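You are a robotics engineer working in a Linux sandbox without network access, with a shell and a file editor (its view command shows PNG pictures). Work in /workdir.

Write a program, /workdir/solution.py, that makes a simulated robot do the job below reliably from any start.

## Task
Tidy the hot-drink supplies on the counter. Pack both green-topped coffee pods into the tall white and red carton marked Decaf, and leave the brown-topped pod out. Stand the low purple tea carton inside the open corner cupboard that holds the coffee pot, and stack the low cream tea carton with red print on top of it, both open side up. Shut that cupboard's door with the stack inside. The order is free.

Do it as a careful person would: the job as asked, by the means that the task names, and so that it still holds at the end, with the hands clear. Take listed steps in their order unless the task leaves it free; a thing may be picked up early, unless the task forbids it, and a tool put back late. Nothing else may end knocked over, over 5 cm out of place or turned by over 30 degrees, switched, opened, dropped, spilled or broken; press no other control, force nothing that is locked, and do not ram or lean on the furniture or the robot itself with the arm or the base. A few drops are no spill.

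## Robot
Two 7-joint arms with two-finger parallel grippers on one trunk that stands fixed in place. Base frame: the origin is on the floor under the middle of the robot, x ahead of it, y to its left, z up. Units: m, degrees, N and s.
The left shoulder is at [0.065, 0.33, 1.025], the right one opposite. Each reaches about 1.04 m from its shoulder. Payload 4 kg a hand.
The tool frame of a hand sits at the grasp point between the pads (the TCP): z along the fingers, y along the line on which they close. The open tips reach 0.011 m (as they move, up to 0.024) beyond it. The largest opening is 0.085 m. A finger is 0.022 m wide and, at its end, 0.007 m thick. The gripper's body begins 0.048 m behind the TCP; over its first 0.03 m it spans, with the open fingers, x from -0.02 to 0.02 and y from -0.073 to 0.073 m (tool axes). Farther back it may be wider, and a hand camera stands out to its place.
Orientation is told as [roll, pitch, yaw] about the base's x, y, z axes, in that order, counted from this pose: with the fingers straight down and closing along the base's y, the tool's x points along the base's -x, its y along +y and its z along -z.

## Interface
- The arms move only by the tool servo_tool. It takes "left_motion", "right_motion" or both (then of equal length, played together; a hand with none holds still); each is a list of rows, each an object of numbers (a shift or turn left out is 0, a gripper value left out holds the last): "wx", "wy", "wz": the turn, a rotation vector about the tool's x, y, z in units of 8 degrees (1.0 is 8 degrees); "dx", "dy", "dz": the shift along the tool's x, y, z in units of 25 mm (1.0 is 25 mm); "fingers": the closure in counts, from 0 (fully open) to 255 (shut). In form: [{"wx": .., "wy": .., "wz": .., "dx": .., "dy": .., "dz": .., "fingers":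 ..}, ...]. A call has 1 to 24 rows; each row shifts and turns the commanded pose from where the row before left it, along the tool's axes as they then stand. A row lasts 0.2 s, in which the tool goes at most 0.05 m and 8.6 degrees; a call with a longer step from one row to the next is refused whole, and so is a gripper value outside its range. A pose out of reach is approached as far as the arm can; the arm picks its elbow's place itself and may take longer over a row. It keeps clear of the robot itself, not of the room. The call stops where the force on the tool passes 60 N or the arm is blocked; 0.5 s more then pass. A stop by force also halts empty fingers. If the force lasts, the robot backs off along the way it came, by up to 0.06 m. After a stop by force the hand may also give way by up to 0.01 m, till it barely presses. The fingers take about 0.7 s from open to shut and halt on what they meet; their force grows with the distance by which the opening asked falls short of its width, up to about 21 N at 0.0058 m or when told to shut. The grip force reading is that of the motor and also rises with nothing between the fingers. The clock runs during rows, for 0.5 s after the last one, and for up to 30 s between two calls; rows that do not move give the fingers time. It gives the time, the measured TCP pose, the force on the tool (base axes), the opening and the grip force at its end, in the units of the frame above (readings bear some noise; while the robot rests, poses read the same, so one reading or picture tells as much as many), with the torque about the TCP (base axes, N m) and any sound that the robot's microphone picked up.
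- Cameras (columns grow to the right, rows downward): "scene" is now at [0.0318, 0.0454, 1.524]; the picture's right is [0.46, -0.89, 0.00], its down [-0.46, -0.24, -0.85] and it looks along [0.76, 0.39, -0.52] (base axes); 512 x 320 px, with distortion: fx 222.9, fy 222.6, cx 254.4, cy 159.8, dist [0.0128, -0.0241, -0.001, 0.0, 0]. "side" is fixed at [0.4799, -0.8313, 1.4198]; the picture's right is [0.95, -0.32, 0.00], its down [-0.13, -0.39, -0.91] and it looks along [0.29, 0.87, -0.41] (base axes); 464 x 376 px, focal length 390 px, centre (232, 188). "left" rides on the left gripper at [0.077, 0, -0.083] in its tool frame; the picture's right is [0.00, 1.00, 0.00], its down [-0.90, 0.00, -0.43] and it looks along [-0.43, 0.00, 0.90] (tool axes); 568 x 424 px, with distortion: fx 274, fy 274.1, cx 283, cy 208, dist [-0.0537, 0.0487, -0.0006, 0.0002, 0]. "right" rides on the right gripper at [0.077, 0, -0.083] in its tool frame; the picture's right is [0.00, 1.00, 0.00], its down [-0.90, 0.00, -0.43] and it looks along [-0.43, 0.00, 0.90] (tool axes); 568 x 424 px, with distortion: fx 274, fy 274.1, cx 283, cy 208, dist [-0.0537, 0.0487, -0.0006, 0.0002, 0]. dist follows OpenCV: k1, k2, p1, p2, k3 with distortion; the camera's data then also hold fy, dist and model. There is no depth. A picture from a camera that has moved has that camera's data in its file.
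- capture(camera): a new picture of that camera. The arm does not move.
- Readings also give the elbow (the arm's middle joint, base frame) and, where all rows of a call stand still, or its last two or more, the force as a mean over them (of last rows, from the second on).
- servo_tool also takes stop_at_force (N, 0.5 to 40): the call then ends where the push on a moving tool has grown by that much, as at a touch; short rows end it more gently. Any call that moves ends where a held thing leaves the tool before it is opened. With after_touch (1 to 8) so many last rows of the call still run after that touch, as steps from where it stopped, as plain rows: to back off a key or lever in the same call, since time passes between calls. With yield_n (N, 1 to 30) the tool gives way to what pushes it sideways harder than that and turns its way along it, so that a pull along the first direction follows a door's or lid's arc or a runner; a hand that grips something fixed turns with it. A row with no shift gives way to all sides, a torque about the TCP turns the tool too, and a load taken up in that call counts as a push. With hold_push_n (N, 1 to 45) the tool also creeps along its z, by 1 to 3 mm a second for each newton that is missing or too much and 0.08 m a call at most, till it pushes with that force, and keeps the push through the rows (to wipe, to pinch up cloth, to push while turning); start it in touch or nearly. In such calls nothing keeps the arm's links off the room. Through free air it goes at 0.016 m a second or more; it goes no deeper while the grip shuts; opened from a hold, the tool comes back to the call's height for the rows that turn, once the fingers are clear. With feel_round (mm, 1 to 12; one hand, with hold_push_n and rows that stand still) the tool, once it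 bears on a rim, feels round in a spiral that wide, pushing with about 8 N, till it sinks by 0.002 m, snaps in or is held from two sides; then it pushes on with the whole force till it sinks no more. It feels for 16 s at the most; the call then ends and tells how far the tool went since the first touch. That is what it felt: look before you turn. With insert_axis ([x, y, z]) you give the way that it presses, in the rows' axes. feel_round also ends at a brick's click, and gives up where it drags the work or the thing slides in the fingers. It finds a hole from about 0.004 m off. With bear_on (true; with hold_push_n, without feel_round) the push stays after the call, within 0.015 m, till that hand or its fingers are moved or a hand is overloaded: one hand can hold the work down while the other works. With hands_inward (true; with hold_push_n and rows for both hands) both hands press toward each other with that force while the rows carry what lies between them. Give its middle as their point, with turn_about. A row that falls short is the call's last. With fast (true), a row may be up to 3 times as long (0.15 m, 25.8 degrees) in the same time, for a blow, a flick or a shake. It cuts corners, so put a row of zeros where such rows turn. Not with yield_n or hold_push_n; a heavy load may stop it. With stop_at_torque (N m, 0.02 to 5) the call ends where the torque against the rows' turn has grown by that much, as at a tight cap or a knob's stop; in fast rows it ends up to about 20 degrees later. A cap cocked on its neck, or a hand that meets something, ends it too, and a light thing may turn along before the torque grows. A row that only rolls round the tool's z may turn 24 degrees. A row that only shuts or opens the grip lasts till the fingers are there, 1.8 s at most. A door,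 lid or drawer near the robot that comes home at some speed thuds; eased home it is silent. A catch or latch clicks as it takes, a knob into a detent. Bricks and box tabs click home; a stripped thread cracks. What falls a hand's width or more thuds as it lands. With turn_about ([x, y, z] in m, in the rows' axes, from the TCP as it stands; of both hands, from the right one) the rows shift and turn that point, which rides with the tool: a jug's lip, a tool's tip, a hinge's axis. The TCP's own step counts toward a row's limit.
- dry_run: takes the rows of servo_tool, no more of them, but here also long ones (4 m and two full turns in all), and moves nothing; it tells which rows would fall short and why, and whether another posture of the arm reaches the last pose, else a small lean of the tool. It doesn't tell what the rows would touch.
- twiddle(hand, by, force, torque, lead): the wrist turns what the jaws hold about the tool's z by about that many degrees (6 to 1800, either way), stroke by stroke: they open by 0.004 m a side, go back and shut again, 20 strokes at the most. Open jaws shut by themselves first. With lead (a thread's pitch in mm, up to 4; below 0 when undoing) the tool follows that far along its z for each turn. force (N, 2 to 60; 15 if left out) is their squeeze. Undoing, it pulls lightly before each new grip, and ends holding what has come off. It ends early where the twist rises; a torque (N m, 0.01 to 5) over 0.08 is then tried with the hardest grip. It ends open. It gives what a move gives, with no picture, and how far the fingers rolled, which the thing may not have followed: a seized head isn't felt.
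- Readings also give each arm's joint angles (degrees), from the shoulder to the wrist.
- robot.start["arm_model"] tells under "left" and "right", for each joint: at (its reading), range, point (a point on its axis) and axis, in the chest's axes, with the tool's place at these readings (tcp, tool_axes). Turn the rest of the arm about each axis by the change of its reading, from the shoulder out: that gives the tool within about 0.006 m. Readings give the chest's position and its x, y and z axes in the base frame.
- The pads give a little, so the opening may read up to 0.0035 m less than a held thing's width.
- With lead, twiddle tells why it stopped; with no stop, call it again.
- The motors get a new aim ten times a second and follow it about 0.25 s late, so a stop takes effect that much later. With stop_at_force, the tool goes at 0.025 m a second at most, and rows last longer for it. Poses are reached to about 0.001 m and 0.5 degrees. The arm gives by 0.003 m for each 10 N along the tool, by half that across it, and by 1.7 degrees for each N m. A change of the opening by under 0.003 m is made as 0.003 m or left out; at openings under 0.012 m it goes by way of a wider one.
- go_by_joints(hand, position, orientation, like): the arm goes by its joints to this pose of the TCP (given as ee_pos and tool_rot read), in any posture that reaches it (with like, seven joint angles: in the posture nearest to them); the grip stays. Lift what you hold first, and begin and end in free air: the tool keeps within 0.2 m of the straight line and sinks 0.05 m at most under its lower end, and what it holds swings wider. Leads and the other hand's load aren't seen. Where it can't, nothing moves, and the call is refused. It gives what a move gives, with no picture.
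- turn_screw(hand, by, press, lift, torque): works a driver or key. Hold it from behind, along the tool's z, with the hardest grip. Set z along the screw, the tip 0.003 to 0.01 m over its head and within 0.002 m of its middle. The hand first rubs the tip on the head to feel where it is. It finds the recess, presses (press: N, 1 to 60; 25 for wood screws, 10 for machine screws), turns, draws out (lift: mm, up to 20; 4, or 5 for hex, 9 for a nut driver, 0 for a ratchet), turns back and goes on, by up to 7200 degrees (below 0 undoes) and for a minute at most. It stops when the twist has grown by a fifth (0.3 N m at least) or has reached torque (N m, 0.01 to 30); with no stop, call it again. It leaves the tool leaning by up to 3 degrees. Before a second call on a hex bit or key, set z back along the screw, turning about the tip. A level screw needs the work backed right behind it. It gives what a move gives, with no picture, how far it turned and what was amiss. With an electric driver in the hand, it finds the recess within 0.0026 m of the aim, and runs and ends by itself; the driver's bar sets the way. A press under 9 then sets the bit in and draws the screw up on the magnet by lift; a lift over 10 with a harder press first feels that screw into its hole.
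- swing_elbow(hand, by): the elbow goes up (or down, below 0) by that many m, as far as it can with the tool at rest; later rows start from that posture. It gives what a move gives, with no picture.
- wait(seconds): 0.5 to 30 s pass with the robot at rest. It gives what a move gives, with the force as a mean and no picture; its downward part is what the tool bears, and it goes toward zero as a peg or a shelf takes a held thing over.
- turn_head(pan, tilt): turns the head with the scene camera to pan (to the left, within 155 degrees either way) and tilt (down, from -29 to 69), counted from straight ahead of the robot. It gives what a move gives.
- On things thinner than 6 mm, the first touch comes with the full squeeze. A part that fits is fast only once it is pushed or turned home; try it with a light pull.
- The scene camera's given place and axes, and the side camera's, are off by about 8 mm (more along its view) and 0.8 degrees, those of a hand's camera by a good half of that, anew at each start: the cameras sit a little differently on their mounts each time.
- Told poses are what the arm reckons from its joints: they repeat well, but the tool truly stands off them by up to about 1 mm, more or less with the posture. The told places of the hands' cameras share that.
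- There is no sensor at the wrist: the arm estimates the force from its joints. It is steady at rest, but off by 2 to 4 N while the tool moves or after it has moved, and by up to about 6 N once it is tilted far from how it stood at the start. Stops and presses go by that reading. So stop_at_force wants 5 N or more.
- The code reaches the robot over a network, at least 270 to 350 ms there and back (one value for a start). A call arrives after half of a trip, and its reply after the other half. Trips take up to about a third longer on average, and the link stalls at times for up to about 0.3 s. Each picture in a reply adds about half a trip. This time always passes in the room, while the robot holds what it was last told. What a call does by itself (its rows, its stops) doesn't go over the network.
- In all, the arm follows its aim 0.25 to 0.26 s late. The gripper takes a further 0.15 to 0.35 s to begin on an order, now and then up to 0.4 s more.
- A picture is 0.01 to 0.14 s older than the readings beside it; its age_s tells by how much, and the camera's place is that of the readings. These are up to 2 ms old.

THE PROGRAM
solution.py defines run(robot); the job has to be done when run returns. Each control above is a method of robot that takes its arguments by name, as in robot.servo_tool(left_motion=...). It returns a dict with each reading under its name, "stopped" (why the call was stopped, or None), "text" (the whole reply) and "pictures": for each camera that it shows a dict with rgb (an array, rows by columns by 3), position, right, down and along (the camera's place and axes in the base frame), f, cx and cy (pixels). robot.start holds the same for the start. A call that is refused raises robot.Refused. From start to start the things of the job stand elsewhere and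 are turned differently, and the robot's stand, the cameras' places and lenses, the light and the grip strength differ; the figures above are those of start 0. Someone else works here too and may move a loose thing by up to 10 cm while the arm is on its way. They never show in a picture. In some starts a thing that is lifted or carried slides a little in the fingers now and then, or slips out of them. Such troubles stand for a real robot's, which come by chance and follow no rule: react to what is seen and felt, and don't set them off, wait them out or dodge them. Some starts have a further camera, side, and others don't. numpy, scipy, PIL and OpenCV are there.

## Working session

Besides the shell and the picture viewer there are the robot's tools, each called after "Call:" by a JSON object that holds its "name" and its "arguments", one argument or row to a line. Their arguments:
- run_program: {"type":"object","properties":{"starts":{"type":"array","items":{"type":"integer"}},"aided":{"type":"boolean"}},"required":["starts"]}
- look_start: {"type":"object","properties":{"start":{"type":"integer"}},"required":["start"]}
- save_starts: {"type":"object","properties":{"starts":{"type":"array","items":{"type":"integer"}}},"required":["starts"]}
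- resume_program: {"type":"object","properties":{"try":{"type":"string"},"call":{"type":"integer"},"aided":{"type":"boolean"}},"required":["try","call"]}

Start 0 reads:
t: 0.0
left_ee_pos: [0.3079, 0.2156, 1.2313]
left_tool_rot: [0.0, 0.0, -0.3]
left_force: [0.0, 0.0, 0.0]
left_moment: [0.0, 0.0, 0.0]
left_opening: 0.0852
left_finger_force: 0.0
left_joint angles: [89.4, -9.2, 52.4, 77.1, 7.7, 108.3, 145.3]
left_elbow: [0.067, 0.392, 1.4409]
right_ee_pos: [0.364, -0.0939, 1.2314]
right_tool_rot: [0.0, 0.0, 0.0]
right_force: [0.0, 0.0, 0.0]
right_moment: [0.0, 0.0, 0.0]
right_opening: 0.0852
right_finger_force: 0.0
right_joint angles: [33.0, 12.3, -6.7, 58.3, 1.5, 109.4, 141.0]
right_elbow: [0.1379, -0.286, 1.4359]
chest position: [-0.0002, 0.0001, 1.0248]
chest axes: [[1.0, -0.0002, 0.0], [0.0002, 1.0, 0.0], [0.0, 0.0, 1.0]]
head pan, tilt: [27.3, 31.3]
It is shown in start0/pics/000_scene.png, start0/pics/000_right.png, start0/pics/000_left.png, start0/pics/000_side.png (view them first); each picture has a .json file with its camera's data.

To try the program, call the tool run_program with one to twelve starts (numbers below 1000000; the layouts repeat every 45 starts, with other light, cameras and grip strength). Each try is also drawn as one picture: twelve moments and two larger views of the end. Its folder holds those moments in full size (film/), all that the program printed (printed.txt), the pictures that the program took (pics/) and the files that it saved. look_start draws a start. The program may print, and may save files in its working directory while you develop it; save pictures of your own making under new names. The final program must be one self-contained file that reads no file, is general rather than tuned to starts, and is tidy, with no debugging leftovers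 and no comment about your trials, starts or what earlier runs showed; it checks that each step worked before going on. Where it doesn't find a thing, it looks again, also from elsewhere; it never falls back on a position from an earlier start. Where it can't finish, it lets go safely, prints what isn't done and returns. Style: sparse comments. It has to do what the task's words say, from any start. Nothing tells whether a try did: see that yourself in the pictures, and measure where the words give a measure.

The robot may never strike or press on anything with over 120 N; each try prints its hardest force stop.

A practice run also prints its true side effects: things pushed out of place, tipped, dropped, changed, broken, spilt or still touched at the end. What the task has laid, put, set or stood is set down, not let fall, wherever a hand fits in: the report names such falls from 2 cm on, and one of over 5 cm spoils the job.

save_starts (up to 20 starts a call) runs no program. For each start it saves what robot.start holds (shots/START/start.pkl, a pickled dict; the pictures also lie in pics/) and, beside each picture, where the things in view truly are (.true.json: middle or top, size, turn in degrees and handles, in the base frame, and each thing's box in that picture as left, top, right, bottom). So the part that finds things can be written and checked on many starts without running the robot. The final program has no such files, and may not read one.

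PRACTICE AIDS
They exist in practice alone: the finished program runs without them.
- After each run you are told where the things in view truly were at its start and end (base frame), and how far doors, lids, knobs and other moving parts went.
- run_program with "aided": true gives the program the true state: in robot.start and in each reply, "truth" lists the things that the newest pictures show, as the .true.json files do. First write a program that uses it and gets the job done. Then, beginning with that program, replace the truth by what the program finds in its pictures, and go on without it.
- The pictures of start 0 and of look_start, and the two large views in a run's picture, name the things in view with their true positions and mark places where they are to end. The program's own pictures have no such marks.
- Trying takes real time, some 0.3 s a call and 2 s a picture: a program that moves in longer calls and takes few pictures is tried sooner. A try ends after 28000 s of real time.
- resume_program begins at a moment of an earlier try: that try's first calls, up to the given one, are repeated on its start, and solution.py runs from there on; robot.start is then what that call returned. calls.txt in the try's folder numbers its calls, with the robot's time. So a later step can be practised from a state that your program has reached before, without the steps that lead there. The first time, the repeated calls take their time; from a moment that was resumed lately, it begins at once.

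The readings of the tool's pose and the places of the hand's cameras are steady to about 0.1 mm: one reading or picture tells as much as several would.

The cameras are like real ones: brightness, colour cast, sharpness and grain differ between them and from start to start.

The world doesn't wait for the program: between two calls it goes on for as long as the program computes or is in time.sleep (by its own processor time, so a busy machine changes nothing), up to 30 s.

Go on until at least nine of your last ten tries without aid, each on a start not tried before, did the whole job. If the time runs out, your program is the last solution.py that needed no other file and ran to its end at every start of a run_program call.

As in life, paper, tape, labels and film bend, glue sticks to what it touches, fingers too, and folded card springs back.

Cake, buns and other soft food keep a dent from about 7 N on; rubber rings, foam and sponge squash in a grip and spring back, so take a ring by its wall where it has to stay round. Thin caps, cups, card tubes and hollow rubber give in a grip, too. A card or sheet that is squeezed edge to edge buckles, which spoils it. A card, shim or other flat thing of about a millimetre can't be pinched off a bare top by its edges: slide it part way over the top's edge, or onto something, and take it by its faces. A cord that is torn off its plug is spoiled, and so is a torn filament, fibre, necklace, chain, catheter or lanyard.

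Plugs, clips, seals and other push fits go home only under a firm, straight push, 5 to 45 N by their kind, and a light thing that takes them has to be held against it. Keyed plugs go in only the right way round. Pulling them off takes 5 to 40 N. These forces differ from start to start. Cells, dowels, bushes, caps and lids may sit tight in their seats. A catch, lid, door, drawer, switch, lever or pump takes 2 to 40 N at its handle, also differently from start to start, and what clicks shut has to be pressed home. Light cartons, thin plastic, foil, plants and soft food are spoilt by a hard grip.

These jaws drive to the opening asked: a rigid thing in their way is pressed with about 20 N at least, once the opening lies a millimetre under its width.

```bash
cd /workdir; ls -laR . | head -50; cat start0/pics/*.json; nproc; python3 -V; pip list 2>/dev/null
```

```text
.:
total 16
drwxr-xr-x  4 agent agent 4096 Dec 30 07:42 .
drwxr-xr-x 22 root  root  4096 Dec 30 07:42 ..
drwxr-xr-x  2 agent agent 4096 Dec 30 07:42 pics
drwxr-xr-x  3 agent agent 4096 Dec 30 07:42 start0

./pics:
total 8
drwxr-xr-x 2 agent agent 4096 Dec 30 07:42 .
drwxr-xr-x 4 agent agent 4096 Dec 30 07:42 ..

./start0:
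total 12
drwxr-xr-x 3 agent agent 4096 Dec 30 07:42 .
drwxr-xr-x 4 agent agent 4096 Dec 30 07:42 ..
drwxr-xr-x 2 agent agent 4096 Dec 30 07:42 pics

./start0/pics:
total 1432
drwxr-xr-x 2 agent agent   4096 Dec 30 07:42 .
drwxr-xr-x 3 agent agent   4096 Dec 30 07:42 ..
-rw-r--r-- 1 agent agent    274 Jan  1  1970 000_left.json
-rw-r--r-- 1 agent agent 407333 Jan  1  1970 000_left.png
-rw-r--r-- 1 agent agent    274 Jan  1  1970 000_right.json
-rw-r--r-- 1 agent agent 393563 Jan  1  1970 000_right.png
-rw-r--r-- 1 agent agent    272 Jan  1  1970 000_scene.json
-rw-r--r-- 1 agent agent 265117 Jan  1  1970 000_scene.png
-rw-r--r-- 1 agent agent    197 Jan  1  1970 000_side.json
-rw-r--r-- 1 agent agent 368162 Jan  1  1970 000_side.png
{"position": [0.2308, 0.2158, 1.3141], "right": [0.0044, 1.0, 0.0008], "down": [0.9023, -0.0044, 0.4311], "along": [0.431, -0.0011, -0.9023], "f": 274.0, "cx": 283.0, "cy": 208.0, "fy": 274.1, "dist": [-0.0537, 0.0487, -0.0006, 0.0002, 0], "model": "radial", "age_s": 0.084}{"position": [0.2873, -0.0937, 1.3139], "right": [-0.0011, 1.0, 0.002], "down": [0.9025, 0.0002, 0.4308], "along": [0.4308, 0.0022, -0.9025], "f": 274.0, "cx": 283.0, "cy": 208.0, "fy": 274.1, "dist": [-0.0537, 0.0487, -0.0006, 0.0002, 0], "model": "radial", "age_s": 0.097}{"position": [0.0318, 0.0454, 1.524], "right": [0.4591, -0.8884, 0.0], "down": [-0.4613, -0.2384, -0.8546], "along": [0.7593, 0.3923, -0.5192], "f": 222.9, "cx": 254.4, "cy": 159.8, "fy": 222.6, "dist": [0.0128, -0.0241, -0.001, 0.0, 0], "model": "radial", "age_s": 0.101}{"position": [0.4799, -0.8313, 1.4198], "right": [0.948, -0.3184, 0.0], "down": [-0.1299, -0.3867, -0.913], "along": [0.2907, 0.8655, -0.4079], "f": 390.4, "cx": 232.0, "cy": 188.0, "age_s": 0.085}2
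Python 3.13.15
```

View /workdir/start0/pics/000_scene.png

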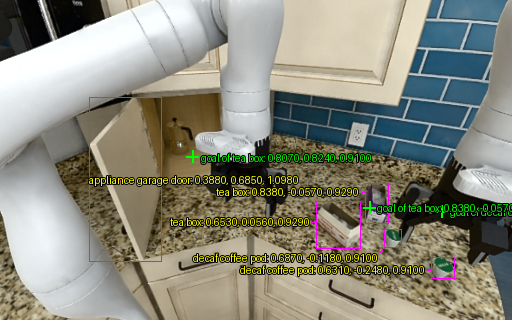

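View /workdir/start0/pics/000_side.png

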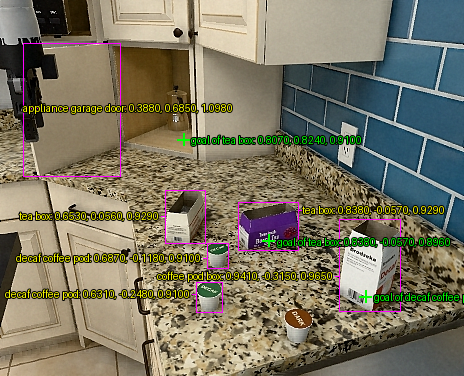

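View /workdir/start0/pics/000_left.png

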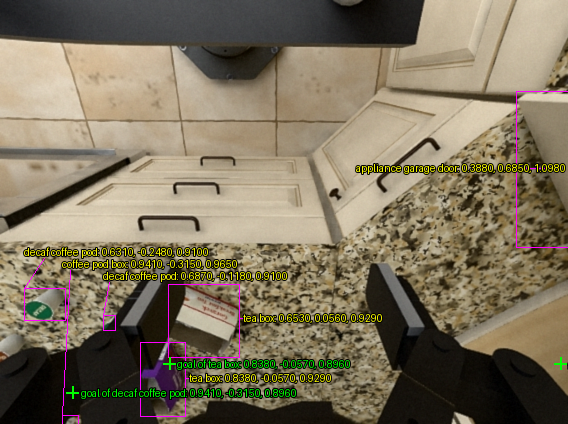

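View /workdir/start0/pics/000_right.png

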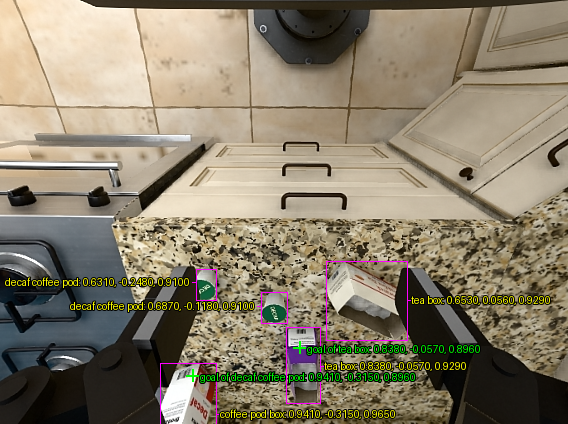

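Call:
{"name": "save_starts", "arguments": {
  "starts": [0,1,2,3,4,5,6,7,8,9,10,11,12,13,14,15,16,17,18,19]
}}

```text
shots/0: start.pkl, pics/000_scene.true.json, pics/000_right.true.json, pics/000_left.true.json, pics/000_side.true.json
shots/1: start.pkl, pics/000_scene.true.json, pics/000_right.true.json, pics/000_left.true.json, pics/000_side.true.json
shots/2: start.pkl, pics/000_scene.true.json, pics/000_right.true.json, pics/000_left.true.json, pics/000_side.true.json
shots/3: start.pkl, pics/000_scene.true.json, pics/000_right.true.json, pics/000_left.true.json, pics/000_side.true.json
shots/4: start.pkl, pics/000_scene.true.json, pics/000_right.true.json, pics/000_left.true.json, pics/000_side.true.json
shots/5: start.pkl, pics/000_scene.true.json, pics/000_right.true.json, pics/000_left.true.json, pics/000_side.true.json
shots/6: start.pkl, pics/000_scene.true.json, pics/000_right.true.json, pics/000_left.true.json, pics/000_side.true.json
shots/7: start.pkl, pics/000_scene.true.json, pics/000_right.true.json, pics/000_left.true.json, pics/000_side.true.json
shots/8: start.pkl, pics/000_scene.true.json, pics/000_right.true.json, pics/000_left.true.json, pics/000_side.true.json
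shots/9: start.pkl, pics/000_scene.true.json, pics/000_right.true.json, pics/000_left.true.json, pics/000_side.true.json
shots/10: start.pkl, pics/000_scene.true.json, pics/000_right.true.json, pics/000_left.true.json, pics/000_side.true.json
shots/11: start.pkl, pics/000_scene.true.json, pics/000_right.true.json, pics/000_left.true.json, pics/000_side.true.json
shots/12: start.pkl, pics/000_scene.true.json, pics/000_right.true.json, pics/000_left.true.json, pics/000_side.true.json
shots/13: start.pkl, pics/000_scene.true.json, pics/000_right.true.json, pics/000_left.true.json, pics/000_side.true.json
shots/14: start.pkl, pics/000_scene.true.json, pics/000_right.true.json, pics/000_left.true.json, pics/000_side.true.json
shots/15: start.pkl, pics/000_scene.true.json, pics/000_right.true.json, pics/000_left.true.json, pics/000_side.true.json
shots/16: start.pkl, pics/000_scene.true.json, pics/000_right.true.json, pics/000_left.true.json, pics/000_side.true.json
shots/17: start.pkl, pics/000_scene.true.json, pics/000_right.true.json, pics/000_left.true.json, pics/000_side.true.json
shots/18: start.pkl, pics/000_scene.true.json, pics/000_right.true.json, pics/000_left.true.json, pics/000_side.true.json
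shots/19: start.pkl, pics/000_scene.true.json, pics/000_right.true.json, pics/000_left.true.json, pics/000_side.true.json
```

Call:
{"name": "look_start", "arguments": {
  "start": 1
}}

```text
t: 0.0
left_ee_pos: [0.3114, 0.21, 1.2307]
left_tool_rot: [0.0, 0.0, -0.1]
left_force: [0.0, 0.0, 0.0]
left_moment: [0.0, 0.0, 0.0]
left_opening: 0.0851
left_finger_force: 0.1
left_joint angles: [27.5, -2.9, 2.0, 75.3, 0.1, 107.7, 154.7]
left_elbow: [0.0438, 0.3439, 1.4449]
right_ee_pos: [0.3727, -0.0512, 1.2308]
right_tool_rot: [0.0, 0.0, 0.0]
right_force: [0.0, 0.0, 0.0]
right_moment: [0.0, 0.0, 0.0]
right_opening: 0.0851
right_finger_force: 0.1
right_joint angles: [41.6, 17.4, 0.1, 51.3, 0.0, 111.3, 138.5]
right_elbow: [0.1579, -0.25, 1.426]
chest position: [0.0001, -0.0, 1.0246]
chest axes: [[1.0, -0.0002, 0.0], [0.0002, 1.0, 0.0], [0.0, 0.0, 1.0]]
pictures: runs/002_start1/pics/000_scene.png, runs/002_start1/pics/000_right.png, runs/002_start1/pics/000_left.png, runs/002_start1/pics/000_side.png
```

```bash
cd /workdir; ls -R shots/0 runs | head -40; cat shots/0/pics/000_side.true.json; echo; cat shots/0/pics/000_scene.true.json; python3 -c "
import pickle
d=pickle.load(open('shots/0/start.pkl','rb'))
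for k,v in d.items():
    if k=='pictures':
        for c,p in v.items(): print(c,{a:(b if a!='rgb' else b.shape) for a,b in p.items()})
    else: print(k,':',v)
"; python3 -c "
import numpy, scipy, cv2, PIL; print(numpy.__version__, scipy.__version__, cv2.__version__, PIL.__version__)"; python3 -c "import matplotlib"; python3 -c "import torch"; python3 -c "import sklearn"; python3 -c "import mujoco"; free -g; which gcc g++
```

```text
runs:
002_start1

runs/002_start1:
pics

runs/002_start1/pics:
000_left.json
000_left.png
000_right.json
000_right.png
000_scene.json
000_scene.png
000_side.json
000_side.png

shots/0:
pics
start.pkl

shots/0/pics:
000_left.json
000_left.png
000_left.true.json
000_right.json
000_right.png
000_right.true.json
000_scene.json
000_scene.png
000_scene.true.json
000_side.json
000_side.png
000_side.true.json
{"time_s": 0.0, "things": [{"name": "decaf coffee pod", "centre": [0.687, -0.118, 0.91], "size": [0.049, 0.049, 0.04], "yaw": 13.0, "tilt": 0, "foot_top_z": [0.89, 0.93], "box": [207, 243, 228, 268]}, {"name": "coffee pod box", "centre": [0.941, -0.315, 0.965], "size": [0.078, 0.078, 0.15], "yaw": 25.0, "tilt": 0, "foot_top_z": [0.89, 1.04], "box": [339, 219, 400, 311]}, {"name": "decaf coffee pod", "centre": [0.631, -0.248, 0.91], "size": [0.049, 0.049, 0.04], "yaw": -51.0, "tilt": 0, "foot_top_z": [0.89, 0.93], "box": [196, 282, 222, 312]}, {"name": "tea box", "centre": [0.838, -0.057, 0.929], "size": [0.14, 0.066, 0.078], "yaw": -175.0, "tilt": 0, "foot_top_z": [0.89, 0.968], "box": [238, 202, 298, 250]}, {"name": "appliance garage", "top": [0.807, 0.824, 0.91], "size": [0.32, 0.34], "yaw": -45.0}, {"name": "tea box", "centre": [0.653, 0.056, 0.929], "size": [0.14, 0.066, 0.078], "yaw": -121.0, "tilt": 0, "foot_top_z": [0.89, 0.968], "box":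 [165, 190, 205, 243]}, {"name": "appliance garage door", "centre": [0.388, 0.685, 1.098], "handles": [[0.255, 0.611, 1.0]], "moves": "turns", "axis": [0.0, 0.0, -1.0], "pivot": [0.528, 0.812, 1.0], "now": 95.0, "shut_open": [0.0, 95.0], "box": [23, 43, 120, 176]}]}
{"time_s": 0.0, "things": [{"name": "decaf coffee pod", "centre": [0.687, -0.118, 0.91], "size": [0.049, 0.049, 0.04], "yaw": 13.0, "tilt": 0, "foot_top_z": [0.89, 0.93], "box": [384, 229, 401, 247]}, {"name": "coffee pod box", "centre": [0.941, -0.315, 0.965], "size": [0.078, 0.078, 0.15], "yaw": 25.0, "tilt": 0, "foot_top_z": [0.89, 1.04]}, {"name": "decaf coffee pod", "centre": [0.631, -0.248, 0.91], "size": [0.049, 0.049, 0.04], "yaw": -51.0, "tilt": 0, "foot_top_z": [0.89, 0.93], "box": [431, 257, 454, 278]}, {"name": "tea box", "centre": [0.838, -0.057, 0.929], "size": [0.14, 0.066, 0.078], "yaw": -175.0, "tilt": 0, "foot_top_z": [0.89, 0.968], "box": [365, 183, 388, 223]}, {"name": "appliance garage", "top": [0.807, 0.824, 0.91], "size": [0.32, 0.34], "yaw": -45.0}, {"name": "tea box", "centre": [0.653, 0.056, 0.929], "size": [0.14, 0.066, 0.078], "yaw": -121.0, "tilt": 0, "foot_top_z": [0.89, 0.968], "box": [316, 201, 360, 248]}, {"name": "appliance garage door", "centre": [0.388, 0.685, 1.098], "handles": [[0.255, 0.611, 1.0]], "moves": "turns", "axis": [0.0, 0.0, -1.0], "pivot": [0.528, 0.812, 1.0], "now": 95.0, "shut_open": [0.0, 95.0], "box": [89, 97, 161, 261]}]}stopped : None
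text : t: 0.0
left_ee_pos: [0.3079, 0.2156, 1.2313]
left_tool_rot: [0.0, 0.0, -0.3]
left_force: [0.0, 0.0, 0.0]
left_moment: [0.0, 0.0, 0.0]
left_opening: 0.0852
left_finger_force: 0.0
left_joint angles: [89.4, -9.2, 52.4, 77.1, 7.7, 108.3, 145.3]
left_elbow: [0.067, 0.392, 1.4409]
right_ee_pos: [0.364, -0.0939, 1.2314]
right_tool_rot: [0.0, 0.0, 0.0]
right_force: [0.0, 0.0, 0.0]
right_moment: [0.0, 0.0, 0.0]
right_opening: 0.0852
right_finger_force: 0.0
right_joint angles: [33.0, 12.3, -6.7, 58.3, 1.5, 109.4, 141.0]
right_elbow: [0.1379, -0.286, 1.4359]
chest position: [-0.0002, 0.0001, 1.0248]
chest axes: [[1.0, -0.0002, 0.0], [0.0002, 1.0, 0.0], [0.0, 0.0, 1.0]]
head pan, tilt: [27.3, 31.3]
t : 0.0
left_ee_pos : [0.3079, 0.2156, 1.2313]
left_tool_rot : [0.0, 0.0, -0.3]
left_force : [0.0, 0.0, 0.0]
left_moment : [0.0, 0.0, 0.0]
left_opening : 0.0852
left_finger_force : 0.0
left_joint angles : [89.4, -9.2, 52.4, 77.1, 7.7, 108.3, 145.3]
left_elbow : [0.067, 0.392, 1.4409]
right_ee_pos : [0.364, -0.0939, 1.2314]
right_tool_rot : [0.0, 0.0, 0.0]
right_force : [0.0, 0.0, 0.0]
right_moment : [0.0, 0.0, 0.0]
right_opening : 0.0852
right_finger_force : 0.0
right_joint angles : [33.0, 12.3, -6.7, 58.3, 1.5, 109.4, 141.0]
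right_elbow : [0.1379, -0.286, 1.4359]
chest position : [-0.0002, 0.0001, 1.0248]
chest axes : [[1.0, -0.0002, 0.0], [0.0002, 1.0, 0.0], [0.0, 0.0, 1.0]]
head pan, tilt : [27.3, 31.3]
scene {'position': array([0.0318, 0.0454, 1.524 ]), 'right': array([ 0.4591, -0.8884,  0.    ]), 'down': array([-0.4613, -0.2384, -0.8546]), 'along': array([ 0.7593,  0.3923, -0.5192]), 'f': 222.9, 'cx': 254.4, 'cy': 159.8, 'fy': 222.6, 'dist': array([ 0.0128, -0.0241, -0.001 ,  0.    ,  0.    ]), 'model': 'radial', 'age_s': 0.101, 'rgb': (320, 512, 3)}
right {'position': array([ 0.2873, -0.0937,  1.3139]), 'right': array([-0.0011,  1.    ,  0.002 ]), 'down': array([9.025e-01, 2.000e-04, 4.308e-01]), 'along': array([ 0.4308,  0.0022, -0.9025]), 'f': 274.0, 'cx': 283.0, 'cy': 208.0, 'fy': 274.1, 'dist': array([-0.0537,  0.0487, -0.0006,  0.0002,  0.    ]), 'model': 'radial', 'age_s': 0.097, 'rgb': (424, 568, 3)}
left {'position': array([0.2308, 0.2158, 1.3141]), 'right': array([4.4e-03, 1.0e+00, 8.0e-04]), 'down': array([ 0.9023, -0.0044,  0.4311]), 'along': array([ 0.431 , -0.0011, -0.9023]), 'f': 274.0, 'cx': 283.0, 'cy': 208.0, 'fy': 274.1, 'dist': array([-0.0537,  0.0487, -0.0006,  0.0002,  0.    ]), 'model': 'radial', 'age_s': 0.084, 'rgb': (424, 568, 3)}
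side {'position': array([ 0.4799, -0.8313,  1.4198]), 'right': array([ 0.948 , -0.3184,  0.    ]), 'down': array([-0.1299, -0.3867, -0.913 ]), 'along': array([ 0.2907,  0.8655, -0.4079]), 'f': 390.4, 'cx': 232.0, 'cy': 188.0, 'age_s': 0.085, 'rgb': (376, 464, 3)}
arm_model : {'left': {'at': [89.42, -9.17, 52.36, 77.11, 7.66, 108.32, 145.27], 'range': [[-175.0, 175.0], [-126.0, 126.0], [-175.0, 175.0], [2.0, 145.0], [-175.0, 175.0], [-117.0, 117.0], [-175.0, 175.0]], 'point': [[0.06, 0.33, -0.1284], [0.0654, 0.3301, 0.0], [0.0714, 0.3636, 0.2077], [0.0672, 0.3921, 0.4162], [0.2254, 0.2736, 0.4827], [0.3077, 0.2158, 0.516], [0.3077, 0.2156, 0.3486]], 'axis': [[0.0, 0.0, -1.0], [0.9999, 0.0101, 0.0], [-0.0016, 0.1593, 0.9872], [0.6028, 0.7879, -0.1261], [0.7774, -0.5444, 0.315], [0.5735, 0.8192, 0.0003], [0.0008, -0.0002, -1.0]], 'slides': [False, False, False, False, False, False, False], 'tcp': [0.3078, 0.2156, 0.2065], 'tool_axes': [[-1.0, 0.0046, -0.0008], [0.0046, 1.0, -0.0002], [0.0008, -0.0002, -1.0]]}, 'right': {'at': [32.95, 12.35, -6.73, 58.32, 1.5, 109.36, 141.03], 'range': [[-175.0, 175.0], [-126.0, 126.0], [-175.0, 175.0], [2.0, 145.0], [-175.0, 175.0], [-117.0, 117.0], [-175.0, 175.0]], 'point': [[0.06, -0.33, -0.1284], [0.0629, -0.3345, 0.0], [0.1041, -0.3154, 0.2055], [0.1378, -0.286, 0.4112], [0.2865, -0.1573, 0.4806], [0.364, -0.0943, 0.5158], [0.364, -0.094, 0.3483]], 'axis': [[0.0, 0.0, 1.0], [-0.5439, 0.8391, 0.0], [-0.1795, -0.1163, -0.9769], [-0.6362, 0.7711, 0.0251], [-0.7328, -0.5938, -0.3323], [-0.6297, 0.7769, 0.0003], [-0.0004, -0.0008, 1.0]], 'slides': [False, False, False, False, False, False, False], 'tcp': [0.3641, -0.0939, 0.2063], 'tool_axes': [[-1.0, -0.001, -0.0004], [-0.001, 1.0, 0.0008], [0.0004, 0.0008, -1.0]]}}
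2.3.5 1.16.1 4.12.0 12.3.0
               total        used        free      shared  buff/cache   available
Mem:               3           0           3           0           0           3
Swap:              0           0           0Traceback (most recent call last):
  File "<string>", line 1, in <module>
    import matplotlib
ModuleNotFoundError: No module named 'matplotlib'
Traceback (most recent call last):
  File "<string>", line 1, in <module>
    import torch
ModuleNotFoundError: No module named 'torch'
Traceback (most recent call last):
  File "<string>", line 1, in <module>
    import sklearn
ModuleNotFoundError: No module named 'sklearn'
which: no gcc in (/usr/local/sbin:/usr/local/bin:/usr/sbin:/usr/bin:/sbin:/bin)
which: no g++ in (/usr/local/sbin:/usr/local/bin:/usr/sbin:/usr/bin:/sbin:/bin)
```

Call:
{"name": "save_starts", "arguments": {
  "starts": [20,21,22,23,24,25,26,27,28,29]
}}

```text
shots/20: start.pkl, pics/000_scene.true.json, pics/000_right.true.json, pics/000_left.true.json, pics/000_side.true.json
shots/21: start.pkl, pics/000_scene.true.json, pics/000_right.true.json, pics/000_left.true.json, pics/000_side.true.json
shots/22: start.pkl, pics/000_scene.true.json, pics/000_right.true.json, pics/000_left.true.json, pics/000_side.true.json
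shots/23: start.pkl, pics/000_scene.true.json, pics/000_right.true.json, pics/000_left.true.json, pics/000_side.true.json
shots/24: start.pkl, pics/000_scene.true.json, pics/000_right.true.json, pics/000_left.true.json, pics/000_side.true.json
shots/25: start.pkl, pics/000_scene.true.json, pics/000_right.true.json, pics/000_left.true.json, pics/000_side.true.json
shots/26: start.pkl, pics/000_scene.true.json, pics/000_right.true.json, pics/000_left.true.json, pics/000_side.true.json
shots/27: start.pkl, pics/000_scene.true.json, pics/000_right.true.json, pics/000_left.true.json, pics/000_side.true.json
shots/28: start.pkl, pics/000_scene.true.json, pics/000_right.true.json, pics/000_left.true.json, pics/000_side.true.json
shots/29: start.pkl, pics/000_scene.true.json, pics/000_right.true.json, pics/000_left.true.json, pics/000_side.true.json
```

```bash
cd /workdir; cat > tr.py <<'E'
import json,glob,pickle,sys
def truth(s):
    out={}
    for f in sorted(glob.glob(f'shots/{s}/pics/*.true.json')):
        for t in json.load(open(f))['things']:
            key=(t['name'],tuple(t.get('centre',t.get('top'))))
            out[key]=t
    return list(out.values())
if __name__=='__main__':
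  for s in range(30):
    d=pickle.load(open(f'shots/{s}/start.pkl','rb'))
    print('==',s,list(d['pictures']),d['head pan, tilt'],d['left_ee_pos'],d['right_ee_pos'],d['chest position'])
    for t in sorted(truth(s),key=lambda t:t['name']):
        print('   ',t['name'],t.get('centre',t.get('top')),t.get('size'),t.get('yaw'),t.get('pivot',''),t.get('handles',''),t.get('now',''))
E
python3 tr.py
```

```text
== 0 ['scene', 'right', 'left', 'side'] [27.3, 31.3] [0.3079, 0.2156, 1.2313] [0.364, -0.0939, 1.2314] [-0.0002, 0.0001, 1.0248]
    appliance garage [0.807, 0.824, 0.91] [0.32, 0.34] -45.0   
    appliance garage door [0.388, 0.685, 1.098] None None [0.528, 0.812, 1.0] [[0.255, 0.611, 1.0]] 95.0
    coffee pod box [0.941, -0.315, 0.965] [0.078, 0.078, 0.15] 25.0   
    decaf coffee pod [0.687, -0.118, 0.91] [0.049, 0.049, 0.04] 13.0   
    decaf coffee pod [0.631, -0.248, 0.91] [0.049, 0.049, 0.04] -51.0   
    tea box [0.838, -0.057, 0.929] [0.14, 0.066, 0.078] -175.0   
    tea box [0.653, 0.056, 0.929] [0.14, 0.066, 0.078] -121.0   Traceback (most recent call last):
  File "/workdir/tr.py", line 12, in <module>
    print('==',s,list(d['pictures']),d['head pan, tilt'],d['left_ee_pos'],d['right_ee_pos'],d['chest position'])
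                                     ~^^^^^^^^^^^^^^^^^^
KeyError: 'head pan, tilt'
```

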